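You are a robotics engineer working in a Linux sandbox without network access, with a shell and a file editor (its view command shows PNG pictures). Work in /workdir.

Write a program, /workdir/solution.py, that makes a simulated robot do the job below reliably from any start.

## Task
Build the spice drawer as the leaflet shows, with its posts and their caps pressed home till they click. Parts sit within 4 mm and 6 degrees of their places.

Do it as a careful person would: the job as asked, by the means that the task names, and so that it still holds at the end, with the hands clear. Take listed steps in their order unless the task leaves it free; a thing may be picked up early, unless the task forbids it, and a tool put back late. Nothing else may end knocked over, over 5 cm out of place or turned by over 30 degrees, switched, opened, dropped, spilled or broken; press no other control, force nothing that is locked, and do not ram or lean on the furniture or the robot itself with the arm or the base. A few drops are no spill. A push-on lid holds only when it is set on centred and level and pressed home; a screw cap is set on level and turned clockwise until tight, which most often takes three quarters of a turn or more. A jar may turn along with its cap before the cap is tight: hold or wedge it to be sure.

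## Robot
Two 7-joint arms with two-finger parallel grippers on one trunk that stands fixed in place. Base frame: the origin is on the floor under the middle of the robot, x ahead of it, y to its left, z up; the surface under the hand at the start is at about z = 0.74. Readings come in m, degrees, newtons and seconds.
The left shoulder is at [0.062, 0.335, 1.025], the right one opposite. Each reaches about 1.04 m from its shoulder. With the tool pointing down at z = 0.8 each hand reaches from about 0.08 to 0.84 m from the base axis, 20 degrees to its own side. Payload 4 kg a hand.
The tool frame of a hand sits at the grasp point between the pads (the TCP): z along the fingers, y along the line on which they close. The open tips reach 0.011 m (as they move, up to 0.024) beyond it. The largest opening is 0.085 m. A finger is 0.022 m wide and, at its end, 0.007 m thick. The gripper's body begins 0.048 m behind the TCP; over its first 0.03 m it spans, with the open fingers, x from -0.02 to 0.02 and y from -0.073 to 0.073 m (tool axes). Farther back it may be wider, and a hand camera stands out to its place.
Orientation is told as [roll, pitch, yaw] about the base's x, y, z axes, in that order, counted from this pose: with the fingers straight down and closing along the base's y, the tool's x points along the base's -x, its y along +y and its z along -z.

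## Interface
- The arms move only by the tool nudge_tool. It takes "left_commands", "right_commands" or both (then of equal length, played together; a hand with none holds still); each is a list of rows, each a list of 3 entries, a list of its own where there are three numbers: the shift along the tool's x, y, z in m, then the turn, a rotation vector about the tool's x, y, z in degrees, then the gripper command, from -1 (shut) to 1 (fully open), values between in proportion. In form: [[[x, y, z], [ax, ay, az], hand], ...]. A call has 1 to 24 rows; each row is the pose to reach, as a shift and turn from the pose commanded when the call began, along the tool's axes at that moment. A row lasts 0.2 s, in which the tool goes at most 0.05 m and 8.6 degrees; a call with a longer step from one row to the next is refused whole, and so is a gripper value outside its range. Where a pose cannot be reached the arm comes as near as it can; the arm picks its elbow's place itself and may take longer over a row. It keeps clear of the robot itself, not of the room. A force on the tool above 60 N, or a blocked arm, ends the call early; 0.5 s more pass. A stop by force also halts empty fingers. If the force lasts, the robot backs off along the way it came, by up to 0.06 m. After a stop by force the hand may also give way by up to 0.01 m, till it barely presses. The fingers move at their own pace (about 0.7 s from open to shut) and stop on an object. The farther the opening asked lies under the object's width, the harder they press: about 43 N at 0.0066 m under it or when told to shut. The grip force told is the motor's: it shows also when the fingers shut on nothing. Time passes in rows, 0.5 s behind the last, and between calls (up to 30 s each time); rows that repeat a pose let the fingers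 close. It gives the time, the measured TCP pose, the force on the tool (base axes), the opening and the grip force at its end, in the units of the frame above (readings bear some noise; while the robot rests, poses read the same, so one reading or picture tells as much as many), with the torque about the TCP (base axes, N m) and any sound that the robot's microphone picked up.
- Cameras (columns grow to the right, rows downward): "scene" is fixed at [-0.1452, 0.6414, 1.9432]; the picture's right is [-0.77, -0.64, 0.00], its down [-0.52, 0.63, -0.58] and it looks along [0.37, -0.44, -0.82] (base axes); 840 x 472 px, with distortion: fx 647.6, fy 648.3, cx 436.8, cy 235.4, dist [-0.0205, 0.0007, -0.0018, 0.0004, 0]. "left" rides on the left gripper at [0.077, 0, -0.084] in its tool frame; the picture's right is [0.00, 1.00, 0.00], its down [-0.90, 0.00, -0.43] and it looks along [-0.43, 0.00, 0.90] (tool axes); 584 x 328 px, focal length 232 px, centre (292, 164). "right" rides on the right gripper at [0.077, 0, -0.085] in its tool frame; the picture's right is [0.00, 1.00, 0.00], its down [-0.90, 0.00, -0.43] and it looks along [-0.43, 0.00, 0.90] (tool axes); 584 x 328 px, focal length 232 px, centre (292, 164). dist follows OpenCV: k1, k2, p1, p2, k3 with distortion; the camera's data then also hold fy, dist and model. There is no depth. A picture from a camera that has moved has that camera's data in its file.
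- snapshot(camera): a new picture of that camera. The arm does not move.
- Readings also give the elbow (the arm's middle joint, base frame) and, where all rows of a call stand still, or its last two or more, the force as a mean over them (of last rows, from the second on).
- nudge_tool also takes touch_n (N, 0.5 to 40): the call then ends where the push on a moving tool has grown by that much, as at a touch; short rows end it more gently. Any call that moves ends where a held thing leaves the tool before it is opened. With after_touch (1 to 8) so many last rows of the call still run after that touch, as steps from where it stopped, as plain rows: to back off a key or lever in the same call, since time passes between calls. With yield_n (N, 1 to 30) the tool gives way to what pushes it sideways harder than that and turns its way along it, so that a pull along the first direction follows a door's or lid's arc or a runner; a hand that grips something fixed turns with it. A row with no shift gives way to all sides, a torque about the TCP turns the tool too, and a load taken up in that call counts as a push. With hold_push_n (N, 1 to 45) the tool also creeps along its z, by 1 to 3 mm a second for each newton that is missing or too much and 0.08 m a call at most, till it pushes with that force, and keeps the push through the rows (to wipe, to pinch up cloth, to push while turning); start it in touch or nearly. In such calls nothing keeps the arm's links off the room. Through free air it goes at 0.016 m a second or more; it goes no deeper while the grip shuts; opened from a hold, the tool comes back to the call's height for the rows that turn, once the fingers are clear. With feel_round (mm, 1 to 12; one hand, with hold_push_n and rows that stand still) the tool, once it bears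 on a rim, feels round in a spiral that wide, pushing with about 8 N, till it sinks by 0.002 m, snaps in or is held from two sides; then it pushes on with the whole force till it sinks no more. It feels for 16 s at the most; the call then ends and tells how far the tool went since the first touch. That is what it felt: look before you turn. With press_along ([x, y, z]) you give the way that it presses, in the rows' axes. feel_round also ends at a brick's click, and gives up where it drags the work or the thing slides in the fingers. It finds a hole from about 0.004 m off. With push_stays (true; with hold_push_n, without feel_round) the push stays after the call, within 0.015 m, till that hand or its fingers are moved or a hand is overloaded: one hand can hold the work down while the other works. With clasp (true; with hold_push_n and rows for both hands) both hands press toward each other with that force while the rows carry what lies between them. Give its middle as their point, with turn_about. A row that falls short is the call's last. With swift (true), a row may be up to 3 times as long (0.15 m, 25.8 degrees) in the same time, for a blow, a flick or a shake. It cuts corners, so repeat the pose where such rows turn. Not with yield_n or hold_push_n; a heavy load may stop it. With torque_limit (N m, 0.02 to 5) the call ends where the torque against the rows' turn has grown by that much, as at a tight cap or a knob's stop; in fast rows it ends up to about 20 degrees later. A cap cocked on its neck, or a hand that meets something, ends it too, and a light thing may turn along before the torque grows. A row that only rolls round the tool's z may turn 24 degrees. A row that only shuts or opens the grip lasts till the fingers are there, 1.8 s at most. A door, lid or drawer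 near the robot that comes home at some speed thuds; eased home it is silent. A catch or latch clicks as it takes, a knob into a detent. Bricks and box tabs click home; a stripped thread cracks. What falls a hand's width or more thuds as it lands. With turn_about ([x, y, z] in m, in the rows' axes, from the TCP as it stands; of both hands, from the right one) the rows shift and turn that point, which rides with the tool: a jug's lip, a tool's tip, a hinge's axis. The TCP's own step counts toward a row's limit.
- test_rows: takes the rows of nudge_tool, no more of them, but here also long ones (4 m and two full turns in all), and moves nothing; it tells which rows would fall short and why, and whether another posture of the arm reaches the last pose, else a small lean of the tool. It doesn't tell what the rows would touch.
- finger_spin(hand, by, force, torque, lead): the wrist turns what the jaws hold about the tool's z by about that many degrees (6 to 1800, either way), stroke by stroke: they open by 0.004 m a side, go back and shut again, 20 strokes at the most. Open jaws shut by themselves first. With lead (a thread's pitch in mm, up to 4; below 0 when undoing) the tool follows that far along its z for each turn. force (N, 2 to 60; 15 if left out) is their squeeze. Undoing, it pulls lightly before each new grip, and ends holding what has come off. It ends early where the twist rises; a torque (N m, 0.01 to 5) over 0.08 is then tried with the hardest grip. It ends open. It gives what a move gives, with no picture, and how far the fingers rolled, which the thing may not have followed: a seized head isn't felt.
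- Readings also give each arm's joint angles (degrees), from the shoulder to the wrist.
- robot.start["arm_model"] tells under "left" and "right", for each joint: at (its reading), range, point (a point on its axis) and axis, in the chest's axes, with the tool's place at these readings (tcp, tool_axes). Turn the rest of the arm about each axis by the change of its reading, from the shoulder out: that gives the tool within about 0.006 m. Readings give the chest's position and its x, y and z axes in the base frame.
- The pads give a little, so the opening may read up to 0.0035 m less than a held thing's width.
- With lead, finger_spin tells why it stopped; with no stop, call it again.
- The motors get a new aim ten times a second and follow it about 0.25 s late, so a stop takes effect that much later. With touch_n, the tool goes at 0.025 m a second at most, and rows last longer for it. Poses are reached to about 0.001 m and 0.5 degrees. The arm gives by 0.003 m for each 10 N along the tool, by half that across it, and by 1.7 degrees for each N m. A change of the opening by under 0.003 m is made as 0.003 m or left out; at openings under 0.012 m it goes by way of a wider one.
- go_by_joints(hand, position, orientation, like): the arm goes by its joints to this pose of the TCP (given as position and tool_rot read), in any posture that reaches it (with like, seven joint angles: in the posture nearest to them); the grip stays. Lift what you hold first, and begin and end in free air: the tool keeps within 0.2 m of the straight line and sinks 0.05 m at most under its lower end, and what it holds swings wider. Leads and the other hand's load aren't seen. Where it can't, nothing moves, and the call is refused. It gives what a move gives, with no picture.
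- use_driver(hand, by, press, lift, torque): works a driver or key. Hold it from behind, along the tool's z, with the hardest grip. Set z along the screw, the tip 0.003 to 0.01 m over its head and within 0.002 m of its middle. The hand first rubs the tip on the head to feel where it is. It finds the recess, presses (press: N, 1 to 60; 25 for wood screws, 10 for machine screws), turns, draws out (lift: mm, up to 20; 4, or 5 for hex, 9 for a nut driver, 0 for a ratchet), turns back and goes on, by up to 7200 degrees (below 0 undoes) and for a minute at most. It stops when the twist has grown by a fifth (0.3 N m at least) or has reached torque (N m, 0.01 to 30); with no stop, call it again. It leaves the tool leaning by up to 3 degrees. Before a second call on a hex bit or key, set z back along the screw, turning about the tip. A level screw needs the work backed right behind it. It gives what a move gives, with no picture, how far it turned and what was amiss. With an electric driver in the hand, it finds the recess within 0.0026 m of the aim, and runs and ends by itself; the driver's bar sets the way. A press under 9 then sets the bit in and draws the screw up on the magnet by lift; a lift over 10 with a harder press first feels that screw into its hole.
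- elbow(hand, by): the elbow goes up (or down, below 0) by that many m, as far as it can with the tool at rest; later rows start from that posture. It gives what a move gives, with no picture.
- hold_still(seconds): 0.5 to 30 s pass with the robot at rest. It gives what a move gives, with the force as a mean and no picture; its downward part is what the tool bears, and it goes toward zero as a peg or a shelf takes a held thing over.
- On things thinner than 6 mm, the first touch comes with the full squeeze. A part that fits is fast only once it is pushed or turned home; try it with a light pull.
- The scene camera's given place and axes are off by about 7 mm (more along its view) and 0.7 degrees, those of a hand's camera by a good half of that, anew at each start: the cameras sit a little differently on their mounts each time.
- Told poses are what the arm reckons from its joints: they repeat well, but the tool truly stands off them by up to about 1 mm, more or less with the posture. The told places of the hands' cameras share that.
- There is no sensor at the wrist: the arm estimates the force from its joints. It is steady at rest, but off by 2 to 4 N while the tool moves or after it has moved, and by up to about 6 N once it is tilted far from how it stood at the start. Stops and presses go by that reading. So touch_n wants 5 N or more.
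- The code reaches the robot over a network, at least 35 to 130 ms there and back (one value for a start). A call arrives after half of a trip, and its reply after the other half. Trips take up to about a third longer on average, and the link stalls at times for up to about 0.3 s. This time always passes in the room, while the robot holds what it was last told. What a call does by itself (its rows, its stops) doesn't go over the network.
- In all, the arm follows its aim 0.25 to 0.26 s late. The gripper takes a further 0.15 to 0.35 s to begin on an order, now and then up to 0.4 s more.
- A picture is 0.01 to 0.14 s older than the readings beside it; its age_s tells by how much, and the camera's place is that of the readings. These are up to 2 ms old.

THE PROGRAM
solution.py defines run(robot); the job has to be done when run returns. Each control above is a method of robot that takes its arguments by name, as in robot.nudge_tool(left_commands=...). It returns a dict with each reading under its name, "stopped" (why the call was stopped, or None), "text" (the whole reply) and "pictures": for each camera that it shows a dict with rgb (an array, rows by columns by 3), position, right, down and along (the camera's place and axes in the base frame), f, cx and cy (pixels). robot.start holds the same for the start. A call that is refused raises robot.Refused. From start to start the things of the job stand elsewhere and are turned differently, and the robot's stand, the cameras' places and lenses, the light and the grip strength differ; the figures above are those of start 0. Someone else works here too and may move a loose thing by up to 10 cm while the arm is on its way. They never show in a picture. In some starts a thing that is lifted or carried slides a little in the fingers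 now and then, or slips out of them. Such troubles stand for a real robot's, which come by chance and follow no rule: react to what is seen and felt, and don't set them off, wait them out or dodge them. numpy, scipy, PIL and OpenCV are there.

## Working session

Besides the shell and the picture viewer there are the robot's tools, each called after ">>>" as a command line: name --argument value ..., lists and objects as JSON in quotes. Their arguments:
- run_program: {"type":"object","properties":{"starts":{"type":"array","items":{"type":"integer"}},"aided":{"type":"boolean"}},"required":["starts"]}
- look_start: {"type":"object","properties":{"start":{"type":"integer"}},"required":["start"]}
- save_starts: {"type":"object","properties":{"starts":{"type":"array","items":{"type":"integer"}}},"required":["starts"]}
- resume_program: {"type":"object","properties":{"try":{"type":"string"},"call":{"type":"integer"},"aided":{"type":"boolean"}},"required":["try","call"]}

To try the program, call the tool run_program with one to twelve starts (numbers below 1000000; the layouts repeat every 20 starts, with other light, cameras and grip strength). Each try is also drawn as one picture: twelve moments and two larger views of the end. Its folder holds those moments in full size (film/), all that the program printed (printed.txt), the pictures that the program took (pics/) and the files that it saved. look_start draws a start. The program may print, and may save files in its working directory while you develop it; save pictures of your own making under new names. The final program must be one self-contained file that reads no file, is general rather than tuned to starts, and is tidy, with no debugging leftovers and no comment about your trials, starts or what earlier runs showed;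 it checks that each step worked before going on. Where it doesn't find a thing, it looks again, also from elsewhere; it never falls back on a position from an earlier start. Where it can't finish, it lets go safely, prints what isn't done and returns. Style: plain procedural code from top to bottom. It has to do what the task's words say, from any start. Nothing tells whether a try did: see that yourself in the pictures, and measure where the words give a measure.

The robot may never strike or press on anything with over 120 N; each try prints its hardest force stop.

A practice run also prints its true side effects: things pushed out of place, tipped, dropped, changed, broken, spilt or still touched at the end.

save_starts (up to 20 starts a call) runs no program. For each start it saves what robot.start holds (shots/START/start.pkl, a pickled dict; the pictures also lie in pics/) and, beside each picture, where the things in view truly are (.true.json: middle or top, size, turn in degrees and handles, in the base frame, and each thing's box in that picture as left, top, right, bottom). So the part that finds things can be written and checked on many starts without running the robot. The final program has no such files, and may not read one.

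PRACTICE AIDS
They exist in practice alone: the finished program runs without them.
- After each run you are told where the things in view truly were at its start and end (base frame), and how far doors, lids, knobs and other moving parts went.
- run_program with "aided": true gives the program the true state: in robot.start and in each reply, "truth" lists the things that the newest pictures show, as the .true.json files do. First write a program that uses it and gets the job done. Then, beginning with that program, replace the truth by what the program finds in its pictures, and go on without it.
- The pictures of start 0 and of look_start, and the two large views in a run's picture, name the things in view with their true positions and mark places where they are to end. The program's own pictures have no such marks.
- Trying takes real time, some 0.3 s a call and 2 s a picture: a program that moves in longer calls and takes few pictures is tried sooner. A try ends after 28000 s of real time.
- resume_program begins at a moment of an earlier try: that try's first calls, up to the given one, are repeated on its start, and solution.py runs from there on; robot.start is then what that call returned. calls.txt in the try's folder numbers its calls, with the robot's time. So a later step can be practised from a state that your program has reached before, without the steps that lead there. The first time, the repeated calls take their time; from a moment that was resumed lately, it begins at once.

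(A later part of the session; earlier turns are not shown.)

```bash
cd /workdir; ls; wc -l src/*.py fnd.py dbg.py drop.py; cat src/a_models.py src/b_arm.py
```

```text
a.txt
b.txt
build.py
cal0.py
cal_0_left.pkl
cal_0_right.pkl
ck_356.pkl
core.py
dbg.py
dr.py
drop.py
ex1.py
ex2.py
ex3.py
fnd.py
kin0.py
lg.py
lib0.py
mkck.py
mkres.py
mont.py
o.png
o1.png
o_189.png
o_80-6.png
off.py
pics
runs
shots
solution.py
src
src_v1
start0
summ.py
t1.py
t10.py
t11.py
t2.py
t20.py
t21.py
t22.py
t23.py
t24.py
t25.py
t26.py
t26a.py
t26b.py
t27.py
t3.py
t30.py
t31.py
t32.py
t3b.py
t4.py
t5.py
t6.py
t7.py
t8.py
t9.py
tools.py
tr.py
v
vis0.py
  205 src/a_models.py
  160 src/b_arm.py
  206 src/c_vision.py
  239 src/d_finding.py
  295 src/e_planning.py
  291 src/f_handling.py
  132 src/g_main.py
  140 fnd.py
   48 dbg.py
   42 drop.py
 1758 total
"""Build the spice drawer of the leaflet.

Both hand cameras are calibrated on the drawer's bottom, the parts are found by fitting
their edges to the pictures, and each part is looked at again before it is gripped, in the
fingers, and in its place. Poses are 4x4 matrices in the base frame, in metres.
"""
from itertools import product
from types import SimpleNamespace

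import cv2
import numpy as np
from scipy.spatial.transform import Rotation

MM = 0.001
HANDS = ("left", "right")
OTHER = {"left": "right", "right": "left"}
SIDE = {"left": 1, "right": -1}

world = SimpleNamespace(last_view={})  # all that is known about the robot and the table; filled by run


# ---------------------------------------------------------------- poses


def pose(position=(0, 0, 0), turn=(0, 0, 0)):
    """A pose from a position and a rotation vector in degrees."""
    result = np.eye(4)
    result[:3, :3] = Rotation.from_rotvec(np.array(turn, float), degrees=True).as_matrix()
    result[:3, 3] = position
    return result


def flat_pose(x, y, z, yaw=0.0):
    return pose((x, y, z), (0, 0, yaw))


def tool_pose(position, heading, tilt):
    """The camera sits on the side of heading; the fingers lean that way by tilt."""
    result = pose(position, (0, 0, heading)) @ pose(turn=(0, -tilt, 0))
    return result @ np.diag([1.0, -1.0, -1.0, 1.0])


def shifted(start, shift):
    result = start.copy()
    result[:3, 3] += shift
    return result


def raised(start, height):
    return shifted(start, (0, 0, height))


def inverse(of):
    return np.linalg.inv(of)


def middle_of(part):
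    return transform(part.place, (part.shape.low + part.shape.high) / 2)


def transform(by, points):
    return points @ by[:3, :3].T + by[:3, 3]


def turn_of(matrix):
    return Rotation.from_matrix(matrix[:3, :3]).as_rotvec(degrees=True)


def yaw_of(matrix):
    return np.degrees(np.arctan2(matrix[1, 0], matrix[0, 0]))


def heading_of(tool):
    return np.degrees(np.arctan2(tool[0, 1], -tool[1, 1]))


def gap_between(first, second):
    """Distance and angle between two poses."""
    step = inverse(first) @ second
    return np.linalg.norm(step[:3, 3]), np.linalg.norm(turn_of(step))


# ---------------------------------------------------------------- shapes
# A shape is a set of boxes (low corner, high corner) and points along its edges. A part's
# frame has x along its length and z up, with the origin in the middle of its seat.


def box(x, y, z):
    """A box from three spans in mm; a single number is a half width."""
    spans = [(-span, span) if np.isscalar(span) else sorted(span) for span in (x, y, z)]
    return np.array(spans, float).T * MM


def box_distance(points, boxes):
    """Signed distance of each point to each box."""
    beyond = np.maximum(boxes[:, 0] - points[:, None], points[:, None] - boxes[:, 1])
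    return np.linalg.norm(np.maximum(beyond, 0), axis=2) + np.minimum(beyond.max(axis=2), 0)


def box_edges(boxes, count):
    """Points on all edges of the boxes, and the edges' directions."""
    points, directions = [], []
    for corners, axis, first, second in product(boxes, range(3), (0, 1), (0, 1)):
        shares = count(corners[1, axis] - corners[0, axis])
        line = np.empty((len(shares), 3))
        line[:, axis] = corners[0, axis] + shares * (corners[1, axis] - corners[0, axis])
        line[:, axis - 1] = corners[first, axis - 1]
        line[:, axis - 2] = corners[second, axis - 2]
        points.append(line)
        directions.append(np.tile(np.eye(3)[axis], (len(line), 1)))
    return np.vstack(points), np.vstack(directions)


def shares_for_seeing(length):
    count = int(np.ceil(1.2 * np.sqrt(length / MM))) * (length > 2 * MM)
    return (np.arange(count) + 1) / (count + 1)


def shares_for_touching(length):
    return np.linspace(0, 1, int(length / (5 * MM)) + 2)


def make_shape(boxes, hull=None, holes=()):
    """The boxes give edges and hide things; the hull is what can be hit."""
    solid = np.array(boxes)
    points, directions = box_edges(solid, shares_for_seeing)
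    across = np.roll(directions, 1, axis=1), np.roll(directions, 2, axis=1)
    filled = sum(box_distance(points + 0.2 * MM * (a * across[0] + b * across[1]), solid).min(1) < 0
                 for a, b in product((-1, 1), repeat=2))
    points, directions = points[filled == 1], directions[filled == 1]
    if holes:
        rims, rim_directions = box_edges(holes, shares_for_seeing)
        top = rims[:, 2] > -0.1 * MM
        points = np.vstack([points, rims[top]])
        directions = np.vstack([directions, rim_directions[top]])
    hull = solid if hull is None else np.array(hull)
    return SimpleNamespace(boxes=solid, points=points, directions=directions, hull=hull,
                           outline=box_edges(hull, shares_for_touching)[0],
                           low=hull[:, 0].min(0), high=hull[:, 1].max(0))


HOLE_X, HOLE_Y, PITCH = 136, 86, 65
CORNERS = list(product((-1, 1), repeat=2))
RIBS = [box((x + 3 * side, x + 7.5 * side), (3, 8), (0, 58))
        for x in (-PITCH, 0, PITCH) for side in (-1, 1)]
RIB_HULLS = [box((x - 10, x + 10), (3, 8), (0, 62)) for x in (-PITCH, 0, PITCH)]
LONG_WALL = box(130, 3, (0, 66))
HANDLE = box(38, (-23, -3), (32, 42))

SHAPES = {
    "bottom": make_shape(
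        [box(152, 102, (-16, 0))],
        holes=[box((a * HOLE_X - 6.35, a * HOLE_X + 6.35), (b * HOLE_Y - 6.35, b * HOLE_Y + 6.35),
                   (-14, 0)) for a, b in CORNERS]),
    "post": make_shape(
        [box((3.6 * a, 12 * a), (3.6 * b, 12 * b), (0, 90.5)) for a, b in CORNERS]
        + [box((4.9 * a, 10.7 * a), (4.9 * b, 10.7 * b), (90.5, 92)) for a, b in CORNERS]
        + [box(6, 6, (-11, 0)), box(2.8, 2.8, (0, 92))],
        hull=[box(12, 12, (0, 92)), box(6, 6, (-12, 0))]),
    "front": make_shape([LONG_WALL, *RIBS], hull=[LONG_WALL, *RIB_HULLS, HANDLE]),
    "back": make_shape([LONG_WALL, *RIBS], hull=[LONG_WALL, *RIB_HULLS]),
    "side": make_shape([box(80, 3, (0, 66))]),
    "short divider": make_shape(
        [box((3, 82), 2.5, (0, 58)), box((-82, -3), 2.5, (0, 58)), box(3, 2.5, (0, 29))],
        hull=[box(82, 2.5, (0, 58))]),
    "long divider": make_shape(
        [box(131.5, 2.5, (29, 58))]
        + [box((a * start, a * end), 2.5, (0, 29))
           for a in (-1, 1) for start, end in ((3, PITCH - 3), (PITCH + 3, 131.5))],
        hull=[box(131.5, 2.5, (0, 58))]),
    "long rail": make_shape(
        [box(122, 7, (0, 14)), box((122, 130), 3, (0, 14)), box((-130, -122), 3, (0, 14))]),
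    "short rail": make_shape(
        [box(72, 7, (0, 14)), box((72, 80), 3, (0, 14)), box((-80, -72), 3, (0, 14))]),
    "cap": make_shape([box(15.35, 15.35, (0, 14))]),
}

FINGER_HALF_WIDTH = 11 * MM
CAMERA_IN_TOOL = np.array([77, 0, -85]) * MM
CAMERA_VIEW = np.array([-0.43, 0, 0.903])


def finger_reach(opening):
    """How far the finger tips reach beyond the TCP."""
    return np.sqrt((57 * MM) ** 2 - (opening / 2 - 5.5 * MM) ** 2) - 32.7 * MM


def hand_boxes(opening):
    """The hand in its tool frame; the first two boxes are the pads."""
    half, tip = opening / 2 / MM, finger_reach(opening) / MM
    fingers = [(11, half, half + 7, tip, tip - 38),
               (12, half + 2, half + 13, tip - 6, tip - 38),
               (18, half, half + 31, tip - 39, tip - 58),
               (20, 0.3 * half + 2, 0.7 * half + 46, tip - 56, tip - 75),
               (20, 0, 0.3 * half + 63, tip - 72, -100)]
    return np.array(
        [box(width, (side * inner, side * outer), (low, high))
         for width, inner, outer, low, high in fingers for side in (-1, 1)]
        + [box(20, 42, (-100, -48)), box(39, 42, (-200, -98)), box((-61, -30), 18, (-119, -79)),
           box((58, 108), 22, (-116, -80)), box((30, 100), 46, (-170, -105)),
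           box(55, 55, (-330, -200))])


def debug(*what):
    print("%6.1f" % world.reading["time"], *(each if isinstance(each, (str, bool)) else np.round(each, 3) for each in what))


# ---------------------------------------------------------------- the arms

TOOL_AT_ZERO = np.diag([-1.0, 1.0, -1.0])
JOINT_SIGNS = {"left": np.array([-1, 1, 1, 1, 1, 1, 1]), "right": np.array([1, 1, -1, 1, -1, 1, -1])}
JOINT_LOW = np.array([-150, 5, -150, 10, -150, 15, -162])
JOINT_HIGH = np.array([150, 115, 150, 141, 150, 112, 162])
SWIVELS = np.arange(-20, 81, 10)
WIDE_OPEN = 85 * MM
SHUT = 0.0


class Trouble(Exception):
    """A step did not go as planned; the caller looks again and tries anew."""


def take_reply(reply):
    world.reading = reply
    world.clicked = world.clicked or any(
        "heard" in line and ("snap" in line or "click" in line) for line in reply["text"].split("\n"))
    return reply


def measured(hand):
    result = np.eye(4)
    turn = Rotation.from_euler("xyz", world.reading[hand + "_tool_rot"], degrees=True)
    result[:3, :3] = turn.as_matrix() @ TOOL_AT_ZERO
    result[:3, 3] = world.reading[hand + "_position"]
    return result


def opening_of(hand):
    return world.reading[hand + "_gripper_width"]


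def force_on(hand):
    return np.array(world.reading[hand + "_force"])


def arm_geometry(start, hand):
    """Shoulder, and the lengths of upper arm, forearm and hand."""
    model = start["arm_model"][hand]
    points = np.array([*model["point"], model["tcp"]])
    shoulder = np.array(start["chest position"]) + [points[0, 0], points[0, 1], points[1, 2]]
    return shoulder, np.linalg.norm(points[[3, 5, 7]] - points[[1, 3, 5]], axis=1)


def postures(hand, tool):
    """Joint angles for a tool pose at several places of the elbow, and how strained each is."""
    shoulder, (upper, fore, palm) = world.arms[hand]
    axis = tool[:3, 3] - palm * tool[:3, 2] - shoulder
    span = np.linalg.norm(axis)
    if not 0.26 < span < upper + fore - 0.006:
        return np.zeros((1, 7)), np.array([np.inf])
    axis /= span
    along = (upper ** 2 - fore ** 2 + span ** 2) / (2 * span)
    up = np.array([0, 0, 1]) - axis * axis[2]
    up /= np.linalg.norm(up)
    swivel = np.radians(SWIVELS)[:, None]
    elbow = along * axis + np.sqrt(upper ** 2 - along ** 2) * (
        np.cos(swivel) * up + np.sin(swivel) * np.cross(up, axis) * SIDE[hand])
    links = elbow / upper, (span * axis - elbow) / fore
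    hinge = np.cross(*links)
    hinge /= np.linalg.norm(hinge, axis=1, keepdims=True)
    frames = [np.stack([np.cross(hinge, link), hinge, link], axis=2) for link in links]
    wrist = frames[1].transpose(0, 2, 1) @ tool[:3, :3] @ np.diag([-1, -1, 1])
    bend = np.degrees(np.arccos((links[0] * links[1]).sum(1)))
    joints = np.column_stack([ball_angles(frames[0]), bend, ball_angles(wrist)])
    excess = np.maximum(JOINT_LOW - joints, joints - JOINT_HIGH)
    strain = ((SWIVELS - 25) / 60) ** 2 + ((np.maximum(excess + 20, 0) / 20) ** 2).sum(1)
    return joints * JOINT_SIGNS[hand], np.where(excess.max(1) > 0, np.inf, strain)


def ball_angles(frames):
    """The z-y-z angles of rotation matrices."""
    return np.degrees(np.column_stack([np.arctan2(frames[:, 1, 2], frames[:, 0, 2]),
                                       np.arccos(np.clip(frames[:, 2, 2], -1, 1)),
                                       np.arctan2(frames[:, 2, 1], -frames[:, 2, 0])]))


def strain_at(hand, tool):
    return postures(hand, tool)[1].min()


def follow(hand, path, touch=None):
    """Run the tool through these poses. Tells whether it went all the way."""
    grip = float(np.clip(2 * world.asked[hand] / WIDE_OPEN - 1, -1, 1))
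    options = {"touch_n": touch} if touch else {}
    for first in range(0, len(path), 24):
        start, poses = world.aim[hand], path[first:first + 24]
        steps = [inverse(start) @ goal for goal in poses]
        rows = [[step[:3, 3].tolist(), turn_of(step).tolist(), grip] for step in steps]
        reply = take_reply(world.robot.nudge_tool(**{hand + "_commands": rows}, **options))
        if "on the row's line" in (reply["stopped"] or ""):
            line = poses[-1][:3, 3] - start[:3, 3]
            share = (measured(hand)[:3, 3] - start[:3, 3]) @ line / max(line @ line, 1e-12)
            world.aim[hand] = shifted(poses[-1], (share - 1) * line)
            return False
        if reply["stopped"] or "out of reach" in reply["text"]:
            world.aim[hand] = measured(hand)
            return False
        world.aim[hand] = poses[-1]
    return True


def line_to(start, goal, step):
    distance, angle = gap_between(start, goal)
    count = max(1, int(np.ceil(max(distance / step, angle / 7.5))))
    turn = turn_of(inverse(start) @ goal)
    return [shifted(start @ pose(turn=turn * share), (goal[:3, 3] - start[:3, 3]) * share)
            for share in np.arange(1, count + 1) / count]


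def move(hand, goal, step=0.035, touch=None):
    return follow(hand, line_to(world.aim[hand], goal, step), touch)


def set_fingers(hand, opening):
    world.asked[hand] = opening
    follow(hand, [world.aim[hand]])


def go_by_joints(hand, goal, joints):
    turn = Rotation.from_matrix(goal[:3, :3] @ TOOL_AT_ZERO).as_euler("xyz", degrees=True)
    try:
        reply = take_reply(world.robot.go_by_joints(
            hand=hand, position=goal[:3, 3].tolist(), orientation=turn.tolist(), like=joints.tolist()))
    except world.robot.Refused:
        return False
    world.aim[hand] = measured(hand) if reply["stopped"] else goal
    return not reply["stopped"]


def route(hand, start, goal):
    """Even steps from start to goal, turning the way round that suits the arm best."""
    turn = (heading_of(goal) - heading_of(start)) % 360
    routes = []
    for swing in (turn, turn - 360):
        lean = turn_of(inverse(start) @ pose(turn=(0, 0, -swing)) @ goal)
        shift = goal[:3, 3] - start[:3, 3]
        count = int(max(np.linalg.norm(shift) / 0.2, abs(swing) / 40, np.linalg.norm(lean) / 40)) + 1
        steps = [pose(turn=(0, 0, swing * share)) @ start @ pose(turn=lean * share)
                 for share in np.arange(1, count + 1) / count]
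        for index, step in enumerate(steps, 1):
            step[:3, 3] = start[:3, 3] + shift * index / count
        strains = np.minimum([strain_at(hand, step) for step in steps], 20)
        routes.append((strains.max() + abs(swing) / 360, steps))
    return min(routes, key=lambda entry: entry[0])[1]


def travel(hand, goal):
    """Go through free air, in a good posture all the way."""
    for step in route(hand, world.aim[hand], goal):
        joints, strains = postures(hand, step)
        if np.isfinite(strains.min()) and not go_by_joints(hand, step, joints[strains.argmin()]):
            if world.reading["stopped"]:
                raise Trouble(world.reading["stopped"])
    if gap_between(world.aim[hand], goal)[0] > MM and not move(hand, goal):
        raise Trouble("a place is out of reach")
```

```bash
cd /workdir; cat src/c_vision.py src/d_finding.py
```

```text
# ---------------------------------------------------------------- pictures


def edge_field(rgb):
    """For each pixel, an edge's normal as (cos, sin) of twice its angle, scaled by its clarity."""
    smooth = cv2.GaussianBlur(np.log(rgb + 25), (0, 0), 0.7)
    across = cv2.Sobel(smooth, cv2.CV_32F, 1, 0) / 8
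    down = cv2.Sobel(smooth, cv2.CV_32F, 0, 1) / 8
    xx, xy, yy = (across * across).sum(2), (across * down).sum(2), (down * down).sum(2)
    floor = max(10 * np.median(xx + yy), 0.025 ** 2)
    return np.dstack([xx - yy, 2 * xy]) / (xx + yy + floor)[..., None]


def make_view(hand, picture):
    told = np.eye(4)
    axes = np.column_stack([picture["right"], picture["down"], picture["along"]])
    told[:3, :3], told[:3, 3] = Rotation.from_matrix(axes).as_matrix(), picture["position"]
    rgb = np.asarray(picture["rgb"], np.float32)
    world.last_view[hand] = SimpleNamespace(
        hand=hand, told=told, focal=picture["f"], centre=np.array([picture["cx"], picture["cy"]]) - 0.5,
        rgb=rgb, edges=edge_field(rgb), tool=measured(hand),
        hands=[(measured(each), hand_boxes(opening_of(each))[:11 if each == hand else None])
               for each in HANDS])
    return world.last_view[hand]


def take_view(hand):
    return make_view(hand, world.robot.snapshot(camera=hand)["pictures"][hand])


def camera_of(view):
    return view.told @ world.camera_fix[view.hand]


def project(view, points):
    """Pixels of points, and their depths."""
    local = transform(inverse(camera_of(view)), points)
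    depth = np.maximum(local[:, 2], MM)
    return local[:, :2] / depth[:, None] * view.focal + view.centre, depth


def sample(image, pixels, interpolation=cv2.INTER_LINEAR):
    return cv2.remap(image, pixels.astype(np.float32), None, interpolation)


def in_picture(view, pixels, margin=3):
    height, width = view.rgb.shape[:2]
    return ((pixels > margin) & (pixels < [width - 1 - margin, height - 1 - margin])).all(-1)


def hidden(view, points, blockers):
    """Which points lie behind one of the blockers (pose, boxes) or behind a hand."""
    result = np.zeros(len(points), bool)
    for place, boxes in [*blockers, *view.hands]:
        into = inverse(place)
        start = transform(into, points)
        ray = transform(into, camera_of(view)[:3, 3]) - start + 1e-9
        low = (boxes[:, 0] + 0.1 * MM - start[:, None]) / ray[:, None]
        high = (boxes[:, 1] - 0.1 * MM - start[:, None]) / ray[:, None]
        enter, leave = np.minimum(low, high).max(2), np.maximum(low, high).min(2)
        result |= ((enter < leave) & (leave > 0.004) & (enter < 1)).any(1)
    return result


def visible_edges(view, bodies, blockers):
    """The edge points of the bodies (shape, pose) that the view shows, with their directions."""
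    points = np.vstack([transform(place, shape.points) for shape, place in bodies])
    directions = np.vstack([shape.directions @ place[:3, :3].T for shape, place in bodies])
    rays = points - camera_of(view)[:3, 3]
    rays /= np.linalg.norm(rays, axis=1, keepdims=True)
    pixels, depth = project(view, points)
    keep = in_picture(view, pixels) & (depth > 0.02) & (np.abs((rays * directions).sum(1)) < 0.985)
    points, directions = points[keep], directions[keep]
    keep = ~hidden(view, points, [*blockers, *((place, shape.boxes) for shape, place in bodies)])
    return points[keep], directions[keep]


def edge_geometry(view, points, directions, frame):
    """Pixels and normals of edge points, and how the pixels follow a small move of the frame."""
    pixels, depth = project(view, points)
    axes = camera_of(view)[:3, :3].T
    slope = (pixels - view.centre) / view.focal
    follow_point = (axes[:2] - slope[:, :, None] * axes[2]) * (view.focal / depth)[:, None, None]
    tangents = np.einsum("nij,nj->ni", follow_point, directions)
    tangents /= np.linalg.norm(tangents, axis=1, keepdims=True)
    by_shift = follow_point @ frame[:3, :3]
    by_turn = np.cross(transform(inverse(frame), points)[:, None], by_shift) * np.pi / 180
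    return pixels, tangents[:, ::-1] * [1, -1], np.concatenate([by_shift, by_turn], axis=2)


def edge_support(view, pixels, normals):
    """How clearly the picture has an edge with that normal there, from -1 to 1."""
    field = sample(view.edges, pixels)
    return (field[..., 0] * (normals[:, 0] ** 2 - normals[:, 1] ** 2)
            + field[..., 1] * 2 * normals[:, 0] * normals[:, 1])


def edge_offsets(view, pixels, normals, radius):
    """How far along its normal the nearest clear edge lies from each pixel, and a weight."""
    steps = np.arange(-radius - 1, radius + 1.01, 0.5)
    line = pixels[:, None] + steps[:, None] * normals[:, None]
    tangents = (normals[:, ::-1] * [1, -1])[:, None]
    profile = sum(sample(view.rgb, line + side * tangents, cv2.INTER_CUBIC) for side in (-1, 0, 1))
    slope = np.linalg.norm(profile[:, 2:] - profile[:, :-2], axis=2)
    before, here, after = slope[:, :-2], slope[:, 1:-1], slope[:, 2:]
    support = edge_support(view, line[:, 2:-2].transpose(1, 0, 2), normals).T
    merit = (here >= before) & (here >= after)
    merit = merit * np.maximum(support, 0) * np.exp(-0.5 * (steps[2:-2] / radius) ** 2) * here ** 0.5
    rows, best = np.arange(len(pixels)), merit.argmax(1)
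    before, here, after = before[rows, best], here[rows, best], after[rows, best]
    offsets = steps[2:-2][best] + 0.25 * (before - after) / np.minimum(before - 2 * here + after, -1e-6)
    return np.clip(offsets, -radius, radius), np.maximum(support[rows, best], 0) * (merit[rows, best] > 0)


def moved_by(frame, step):
    """The motion in the base frame that moves frame by step (shift and turn along its axes)."""
    return frame @ pose(step[:3], step[3:]) @ inverse(frame)


def sweep(bodies, frame, views, blockers, spans, count):
    """Distinct steps of the frame, within the spans, that put many edge points on edges."""
    seen = [(view, *visible_edges(view, bodies, blockers)) for view in views]
    seen = [(view, *edge_geometry(view, points, directions, frame))
            for view, points, directions in seen if len(points)]
    if not seen or not any(spans):
        return []
    pace = np.sqrt(np.vstack([(jacobian ** 2).sum(1) for *_, jacobian in seen]).mean(0))
    sizes = np.ceil(np.array(spans) * pace / 1.1)
    while np.prod(2 * sizes + 1) > 20000:
        sizes = np.ceil(sizes * 0.9 - 0.3 * (sizes > 1))
    axes = [np.linspace(-span, span, int(2 * size + 1)) for span, size in zip(spans, sizes)]
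    steps = np.stack(np.meshgrid(*axes), axis=-1).reshape(-1, 6).astype(np.float32)
    total = np.zeros(len(steps))
    for view, pixels, normals, jacobian in seen:
        shifts = (steps @ jacobian.reshape(-1, 6).T.astype(np.float32)).reshape(len(steps), -1, 2)
        total += edge_support(view, shifts + pixels.astype(np.float32), normals).sum(1)
    peaks = []
    for _ in range(count):
        peaks.append(steps[total.argmax()].astype(float))
        total[np.linalg.norm((steps - peaks[-1]) * pace, axis=1) < 2.5] = -np.inf
    return peaks


def refine(bodies, frame, views, blockers, first, spread):
    """Move the bodies by a first step of the frame, then onto the nearest edges, held by spread."""
    motion = moved_by(frame, first)
    bodies, frame = [(shape, motion @ place) for shape, place in bodies], motion @ frame
    seen = [(view, *visible_edges(view, bodies, blockers)) for view in views]
    seen = [entry for entry in seen if len(entry[1])]
    stiffness, step, hits = np.diag(1 / np.array(spread) ** 2), np.zeros(6), []
    for radius in (2.5, 2, 1.5, 1.5, 1.5):
        matrix, vector, hits, now = stiffness.copy(), -stiffness @ step, [], moved_by(frame, step)
        for view, points, directions in seen:
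            pixels, normals, jacobian = edge_geometry(
                view, transform(now, points), directions @ now[:3, :3].T, now @ frame)
            offsets, weights = edge_offsets(view, pixels, normals, radius)
            hits += list((weights > 0.25) & (np.abs(offsets) < 0.9))
            weights = weights / (1 + (offsets / (0.35 * radius)) ** 2)
            rows = np.einsum("ni,nij->nj", normals, jacobian)
            matrix += rows.T @ (rows * weights[:, None])
            vector += rows.T @ (offsets * weights)
        step = step + np.linalg.solve(matrix, vector)
    return SimpleNamespace(motion=moved_by(frame, step) @ motion, share=sum(hits) / max(len(hits), 1),
                           count=len(hits), merit=sum(hits) - 0.35 * len(hits))


def fit(bodies, frame, views, blockers, spans, spread, guesses=2):
    """The motion that makes the edges of the bodies (shape, pose) match the views.

    The frame is searched within the spans, but a match away from where the bodies are
    thought to be has to be clearly better. Also tells the share of edge points on edges.
    """
    near = refine(bodies, frame, views, blockers, np.zeros(6), spread)
    near.merit += 3 + 0.03 * near.count
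    others = [refine(bodies, frame, views, blockers, step, spread)
              for step in sweep(bodies, frame, views, blockers, spans, guesses)]
    return max([near, *others], key=lambda result: result.merit)


def fit_camera(hand, views, bottom):
    """Find how the camera sits on its mount, together with the pose of the bottom it sees."""
    shape = SHAPES["bottom"]
    stiffness = np.diag(1 / np.array([6 * MM] * 3 + [0.7] * 3 + [0.05, 0.05, 1e-6, 1e-3, 1e-3, 10]) ** 2)
    for radius in (10, 8, 6, 4, 3, 2, 1.5, 1.5, 1.5):
        fix = world.camera_fix[hand]
        matrix, hits = stiffness.copy(), []
        vector = -stiffness @ np.concatenate([fix[:3, 3], turn_of(fix), np.zeros(6)])
        for view in views:
            points, directions = visible_edges(view, [(shape, bottom)], [])
            top = transform(inverse(bottom), points)[:, 2] > -0.1 * MM
            if not top.any():
                continue
            pixels, normals, by_bottom = edge_geometry(view, points[top], directions[top], bottom)
            by_camera = -edge_geometry(view, points[top], directions[top], camera_of(view))[2]
            offsets, weights = edge_offsets(view, pixels, normals, radius)
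            hits.append((weights > 0.25) & (np.abs(offsets) < 0.6))
            weights = weights / (1 + (offsets / (0.3 * radius)) ** 2)
            rows = np.einsum("ni,nij->nj", normals, np.concatenate([by_camera, by_bottom], axis=2))
            matrix += rows.T @ (rows * weights[:, None])
            vector += rows.T @ (offsets * weights)
        step = np.linalg.solve(matrix, vector)
        world.camera_fix[hand] = fix @ pose(step[:3], step[3:6])
        bottom = bottom @ pose(step[6:9], step[9:])
    return bottom, np.concatenate(hits).mean() if hits else 0.0


# ---------------------------------------------------------------- finding the parts

TABLE_Z, MAT_Z, RACK_Z = 0.740, 0.743, 0.744
FLOORS = TABLE_Z, RACK_Z, MAT_Z + 16 * MM
CELL = 2 * MM
COUNTS = {"post": 4, "front": 1, "back": 1, "long divider": 1, "side": 2, "short divider": 3,
          "long rail": 2, "short rail": 2, "cap": 4}
COLOURS = {  # against the white of the bottom: log of brightness, log of red over blue
    "bottom": (0, 0), "post": (-0.3, -0.05), "front": (-0.5, -0.3), "back": (-0.55, 0.72),
    "side": (-0.55, 0.72), "short divider": (-1.05, 0.5), "long divider": (-1.05, 0.5),
    "long rail": (0, -0.05), "short rail": (0, -0.05), "cap": (-1.3, -0.1), "table": (-0.3, 0.3)}


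def new_part(kind, place):
    return SimpleNamespace(kind=kind, shape=SHAPES[kind], place=place, built=False)


def blockers_but(*parts):
    return [(part.place, part.shape.boxes) for part in world.parts
            if not any(part is other for other in parts)]


def likeness(kind, colours, tolerance=0.6):
    logs = np.log(colours + 0.02)
    brightness, warmth = COLOURS[kind]
    return np.exp(-0.5 * ((logs.mean(-1) - brightness) / tolerance) ** 2
                  - 0.5 * ((logs[..., 0] - logs[..., 2] - warmth) / 0.18) ** 2)


def top_view(views, height, region):
    """The views laid onto a level plane: their mean edge field and colour, and their weight."""
    size = np.round((region[1] - region[0]) / (4 * CELL)).astype(int)
    coarse = np.stack(np.meshgrid(*map(np.arange, size)), axis=-1).reshape(-1, 2) * 4 + 1.5
    coarse = np.column_stack([coarse * CELL + region[0], np.full(len(coarse), height)])
    plane = np.array([[CELL, 0, region[0, 0]], [0, CELL, region[0, 1]], [0, 0, height], [0, 0, 1]])
    total = np.zeros((*4 * size[::-1], 6), np.float32)
    for view in views:
        camera = camera_of(view)
        pixels, depth = project(view, coarse)
        weight = 0.027 * (camera[2, 3] - height) / np.linalg.norm(coarse - camera[:3, 3], axis=1) ** 4
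        near = in_picture(view, pixels, 8) & (depth > 0.02) & (weight > 0.08)
        if not near.any():
            continue
        near[near] = ~hidden(view, coarse[near], blockers_but())
        weight = (np.minimum(weight, 1) * near).reshape(size[::-1]).astype(np.float32)
        weight = cv2.resize(cv2.erode(weight, np.ones((2, 2))), None, fx=4, fy=4)[..., None]
        lens = np.diag([view.focal, view.focal, 1.0])
        lens[:2, 2] = view.centre
        flat = cv2.warpPerspective(view.rgb, lens @ inverse(camera)[:3] @ plane, tuple(4 * size),
                                   flags=cv2.INTER_LINEAR | cv2.WARP_INVERSE_MAP)
        total += weight * np.dstack([edge_field(flat), flat / world.white[view.hand], 0 * weight + 1])
    weight = total[..., 5:]
    return total[..., :2] / (weight + 0.2), total[..., 2:5] / (weight + 1e-6), weight[..., 0]


def likely_places(kind, rest, views, region):
    """Where the top of a part that rests this way shows its outline and colour, best first."""
    shape = SHAPES[kind]
    points, directions = transform(rest, shape.points), shape.directions @ rest[:3, :3].T
    level = np.abs(directions[:, 2]) < 0.1
    level &= points[:, 2] > points[level, 2].max() - MM
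    edges, colours, _ = top_view(views, points[level, 2].max(), region)
    rim, slants = points[level, :2], np.arctan2(directions[level, 1], directions[level, 0])
    middle, half = rim.mean(0), np.ptp(rim, axis=0) / 2
    face = middle + (rim - middle) * np.where(half < 4 * MM, 0, 0.7)
    outermost = np.abs(rim - middle) > half - MM
    around = (rim + 6 * MM * np.sign(rim - middle) * outermost)[outermost.any(1)]
    radius = int(np.linalg.norm(around, axis=1).max() / CELL) + 2
    maps = np.pad(np.dstack([edges, likeness(kind, colours)]), [(radius, radius)] * 2 + [(0, 0)])
    best = np.zeros(edges.shape[:2], np.float32)
    best_yaw = best.copy()
    for yaw in np.arange(0, np.pi, min(2 / radius, 0.15)):
        into_cells = np.array([[np.cos(yaw), np.sin(yaw)], [-np.sin(yaw), np.cos(yaw)]]) / CELL
        template = np.zeros((2 * radius + 1, 2 * radius + 1, 3), np.float32)
        for spots, channel, values in ((rim, 0, -np.cos(2 * (slants + yaw))),
                                       (rim, 1, -np.sin(2 * (slants + yaw))),
                                       (face, 2, 0.7), (around, 2, -0.35)):
            columns, rows = np.round(spots @ into_cells + radius).astype(int).T
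            np.add.at(template, (rows, columns, channel), values / len(spots))
        score = cv2.matchTemplate(maps, template, cv2.TM_CCORR)
        best_yaw[score > best], best = yaw, np.maximum(best, score)
    places = []
    while best.max() > 0.4 and len(places) < 16:
        row, column = np.unravel_index(best.argmax(), best.shape)
        cell, yaw = np.array([column, row]), best_yaw[row, column]
        places.append((best.max(), flat_pose(*region[0] + cell * CELL, 0, np.degrees(yaw)) @ rest))
        reach = 0.6 * radius * np.array([np.cos(yaw), np.sin(yaw)])
        cv2.line(best, np.int32(cell - reach), np.int32(cell + reach), 0, 12)
    return places


def nearest_views(views, point, count=8):
    views = [view for view in views if in_picture(view, project(view, point[None])[0], -40)[0]]
    return sorted(views, key=lambda view: np.linalg.norm(view.told[:3, 3] - point))[:count]


def refit(part, views, spans, *ignored):
    """Correct a loose part's pose; spans are along it, across it, up, and about the vertical."""
    middle = middle_of(part)
    radius = np.linalg.norm(part.shape.high - part.shape.low) / 2
    frame = flat_pose(*middle, yaw_of(part.place))
    result = fit([(part.shape, part.place)], frame, nearest_views(views, middle), blockers_but(part, *ignored),
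                 [*spans[:3], 0, 0, np.degrees(spans[3] / radius)], [3 * MM, 3 * MM, MM if spans[2] else 1e-5, 0.01, 0.01, 3])
    result.place = result.motion @ part.place
    return result


def overlaps(part, other):
    points = transform(inverse(other.place) @ part.place, part.shape.outline)
    return (box_distance(points, other.shape.hull + [[-2 * MM], [2 * MM]]).min(1) < 0).mean() > 0.1


def find_parts(kind, count, views, region, rests, floors):
    """Add up to so many parts of a kind to the known ones, and tell which."""
    places = [entry for rest in rests for entry in likely_places(kind, rest, views, region)]
    found = []
    for score, place in sorted(places, key=lambda entry: -entry[0]):
        if len(found) == count:
            break
        if any(overlaps(new_part(kind, place), other) for other in world.parts):
            continue
        middle = flat_pose(*transform(place, (SHAPES[kind].low + SHAPES[kind].high) / 2 * [1, 0, 1]))
        turns = (0, 180) if kind in ("front", "back") or place[2, 2] < 0.9 else (0,)
        fits = [refit(new_part(kind, moved_by(middle, np.array([0, 0, 0, 0, 0, turn])) @ place), views,
                      np.array([6, 2, 3, 2]) * MM) for turn in turns]
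        best = max(fits, key=lambda result: result.share)
        debug(kind, score, best.share, best.count, best.place[:3, 3], yaw_of(best.place))
        if best.share > 0.45:
            low = transform(best.place, SHAPES[kind].outline)[:, 2].min()
            floor = min(floors, key=lambda height: abs(height - low))
            found.append(new_part(kind, raised(best.place, floor - low)))
            world.parts.append(found[-1])
    return found


def upright(kind):
    """How a part stands at the start: rails and caps on the table, the others in racks."""
    floor = TABLE_Z if kind in ("long rail", "short rail", "cap") else MAT_Z
    return pose((0, 0, floor - SHAPES[kind].low[2]))


def rests(kind):
    """All the ways in which a part can stand or lie on the table."""
    turns = {"post": [(0, 90, 0)], "front": [(90, 0, 0), (-90, 0, 0)], "back": [(90, 0, 0), (-90, 0, 0)]}
    lying = [pose(turn=turn) for turn in turns.get(kind, [(90, 0, 0)])]
    corners = SHAPES[kind].outline
    return [upright(kind)] + [raised(each, TABLE_Z - transform(each, corners)[:, 2].min()) for each in lying]


def region_round(point, reach):
    return np.array([point[:2] - reach, point[:2] + reach])


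def looking_at(point, distance, heading, tilt):
    """The tool pose whose camera looks at the point."""
    tool = tool_pose((0, 0, 0), heading, tilt)
    return shifted(tool, point - tool[:3, :3] @ (CAMERA_IN_TOOL + distance * CAMERA_VIEW))


def look_from(hand, tool):
    """Take a view from this pose, or from as near to it as the arm reaches with ease."""
    for _ in range(15):
        if strain_at(hand, tool) < 3:
            break
        way = world.arms[hand][0] + [0.35, 0, 0] - tool[:3, 3]
        tool = shifted(tool, 0.02 * way * [1, 1, 0] / np.linalg.norm(way[:2]))
    travel(hand, tool)
    return take_view(hand)


def go_to_rest(hand):
    travel(hand, tool_pose((0.33, 0.5 * SIDE[hand], 1.08), -110 * SIDE[hand], 0))


def find_bottom(hand):
    for x, y in (0.58, 0), (0.5, 0.15), (0.5, -0.15), (0.68, -0.1), (0.68, 0.1):
        point = np.array([x, y, TABLE_Z])
        view = look_from(hand, looking_at(point, 0.4, -90 * SIDE[hand], 25))
        for score, place in likely_places("bottom", upright("bottom"), [view], region_round(point, 0.36))[:1]:
            debug("bottom", score, place[:3, 3], yaw_of(place))
            if score > 0.7:
                return place, view
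    raise Trouble("the drawer's bottom is not in sight")


def white_of(views, bottom):
    spots = transform(bottom, np.array([[0.06 * a, 0.04 * b, 0] for a, b in CORNERS]))
    return np.median([sample(view.rgb, project(view, spots)[0][None]) for view in views], axis=(0, 1, 2))


def survey(hand):
    """Look at the bottom from all round and over the hand's half of the table; calibrate."""
    bottom, view = find_bottom(hand)
    middle, side, views = bottom[:3, 3], SIDE[hand], [view]
    for distance, heading, tilt in (0.3, 130, 0), (0.3, 180, 0), (0.36, 90, 45), (0.3, 40, 10), (
            0.32, 0, 45), (0.25, -20, 20):
        views.append(look_from(hand, looking_at(middle, distance, -heading * side, tilt)))
    for x, y in [(0.12, y) for y in (0.05, 0.2, 0.35, 0.5)] + [(-0.15, y) for y in (0.5, 0.35, 0.2, 0.05)]:
        views.append(look_from(hand, looking_at(middle + [x, y * side, 0], 0.35, -30 * side, 25)))
    go_to_rest(hand)
    bottom = fit_camera(hand, views[:7], bottom)[0]
    bottom, share = fit_camera(hand, views, bottom)
    world.white[hand] = white_of(views[:7], bottom)
    debug(hand, share, bottom[:3, 3], yaw_of(bottom), world.camera_fix[hand][:3, 3] * 1e3)
    return bottom, views


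def map_table(views, region):
    """Find the bare stretches of the table, and the leaflet that leans behind the bottom."""
    colours, weight = top_view(views, TABLE_Z, region)[1:]
    logs = np.log(cv2.GaussianBlur(colours, (0, 0), 1) + 0.02)
    rough = np.linalg.norm(cv2.morphologyEx(logs, cv2.MORPH_GRADIENT, np.ones((3, 3))), axis=2) > 0.2
    bare = (likeness("table", colours, 1.5) > 0.5) & ~rough & (weight > 0.2)
    specks = cv2.connectedComponentsWithStats(np.uint8(~bare))
    bare |= specks[2][specks[1], cv2.CC_STAT_AREA] < 60
    world.room = cv2.distanceTransform(np.pad(np.uint8(bare), 1), cv2.DIST_L2, 5)[1:-1, 1:-1] * CELL
    world.region = region

    paper = np.uint8((likeness("bottom", colours, 1.5) > 0.5) & (weight > 0.1))
    bottom = world.parts[0]
    outline = np.int32((transform(bottom.place, bottom.shape.outline)[:, :2] - region[0]) / CELL)
    cv2.fillConvexPoly(paper, cv2.convexHull(outline), 0)
    paper[:, :int(outline[:, 0].mean())] = 0
    paper = cv2.morphologyEx(paper, cv2.MORPH_OPEN, np.ones((11, 11)))
    rows = np.flatnonzero(paper.any(1))
    if len(rows) < 50:
        return
    edge = np.column_stack([paper[rows].argmax(1), rows]) * CELL + region[0]
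    quarter = len(edge) // 4
    steps = edge[quarter:] - edge[:-quarter]
    frame = flat_pose(0, 0, TABLE_Z, -np.degrees(np.median(np.arctan2(steps[:, 0], steps[:, 1]))))
    edge = edge @ frame[:2, :2]
    foot = np.median(edge[:, 0])
    along = edge[np.abs(edge[:, 0] - foot) < 12 * MM, 1]
    up, along = (each.ravel() for each in np.meshgrid(
        np.arange(0, 0.32, 0.012), np.arange(along.min() - 0.01, along.max() + 0.02, 0.012)))
    world.fixed.append(transform(frame, np.column_stack([foot + 0.45 * up, along, 0.008 + 0.9 * up])))
```

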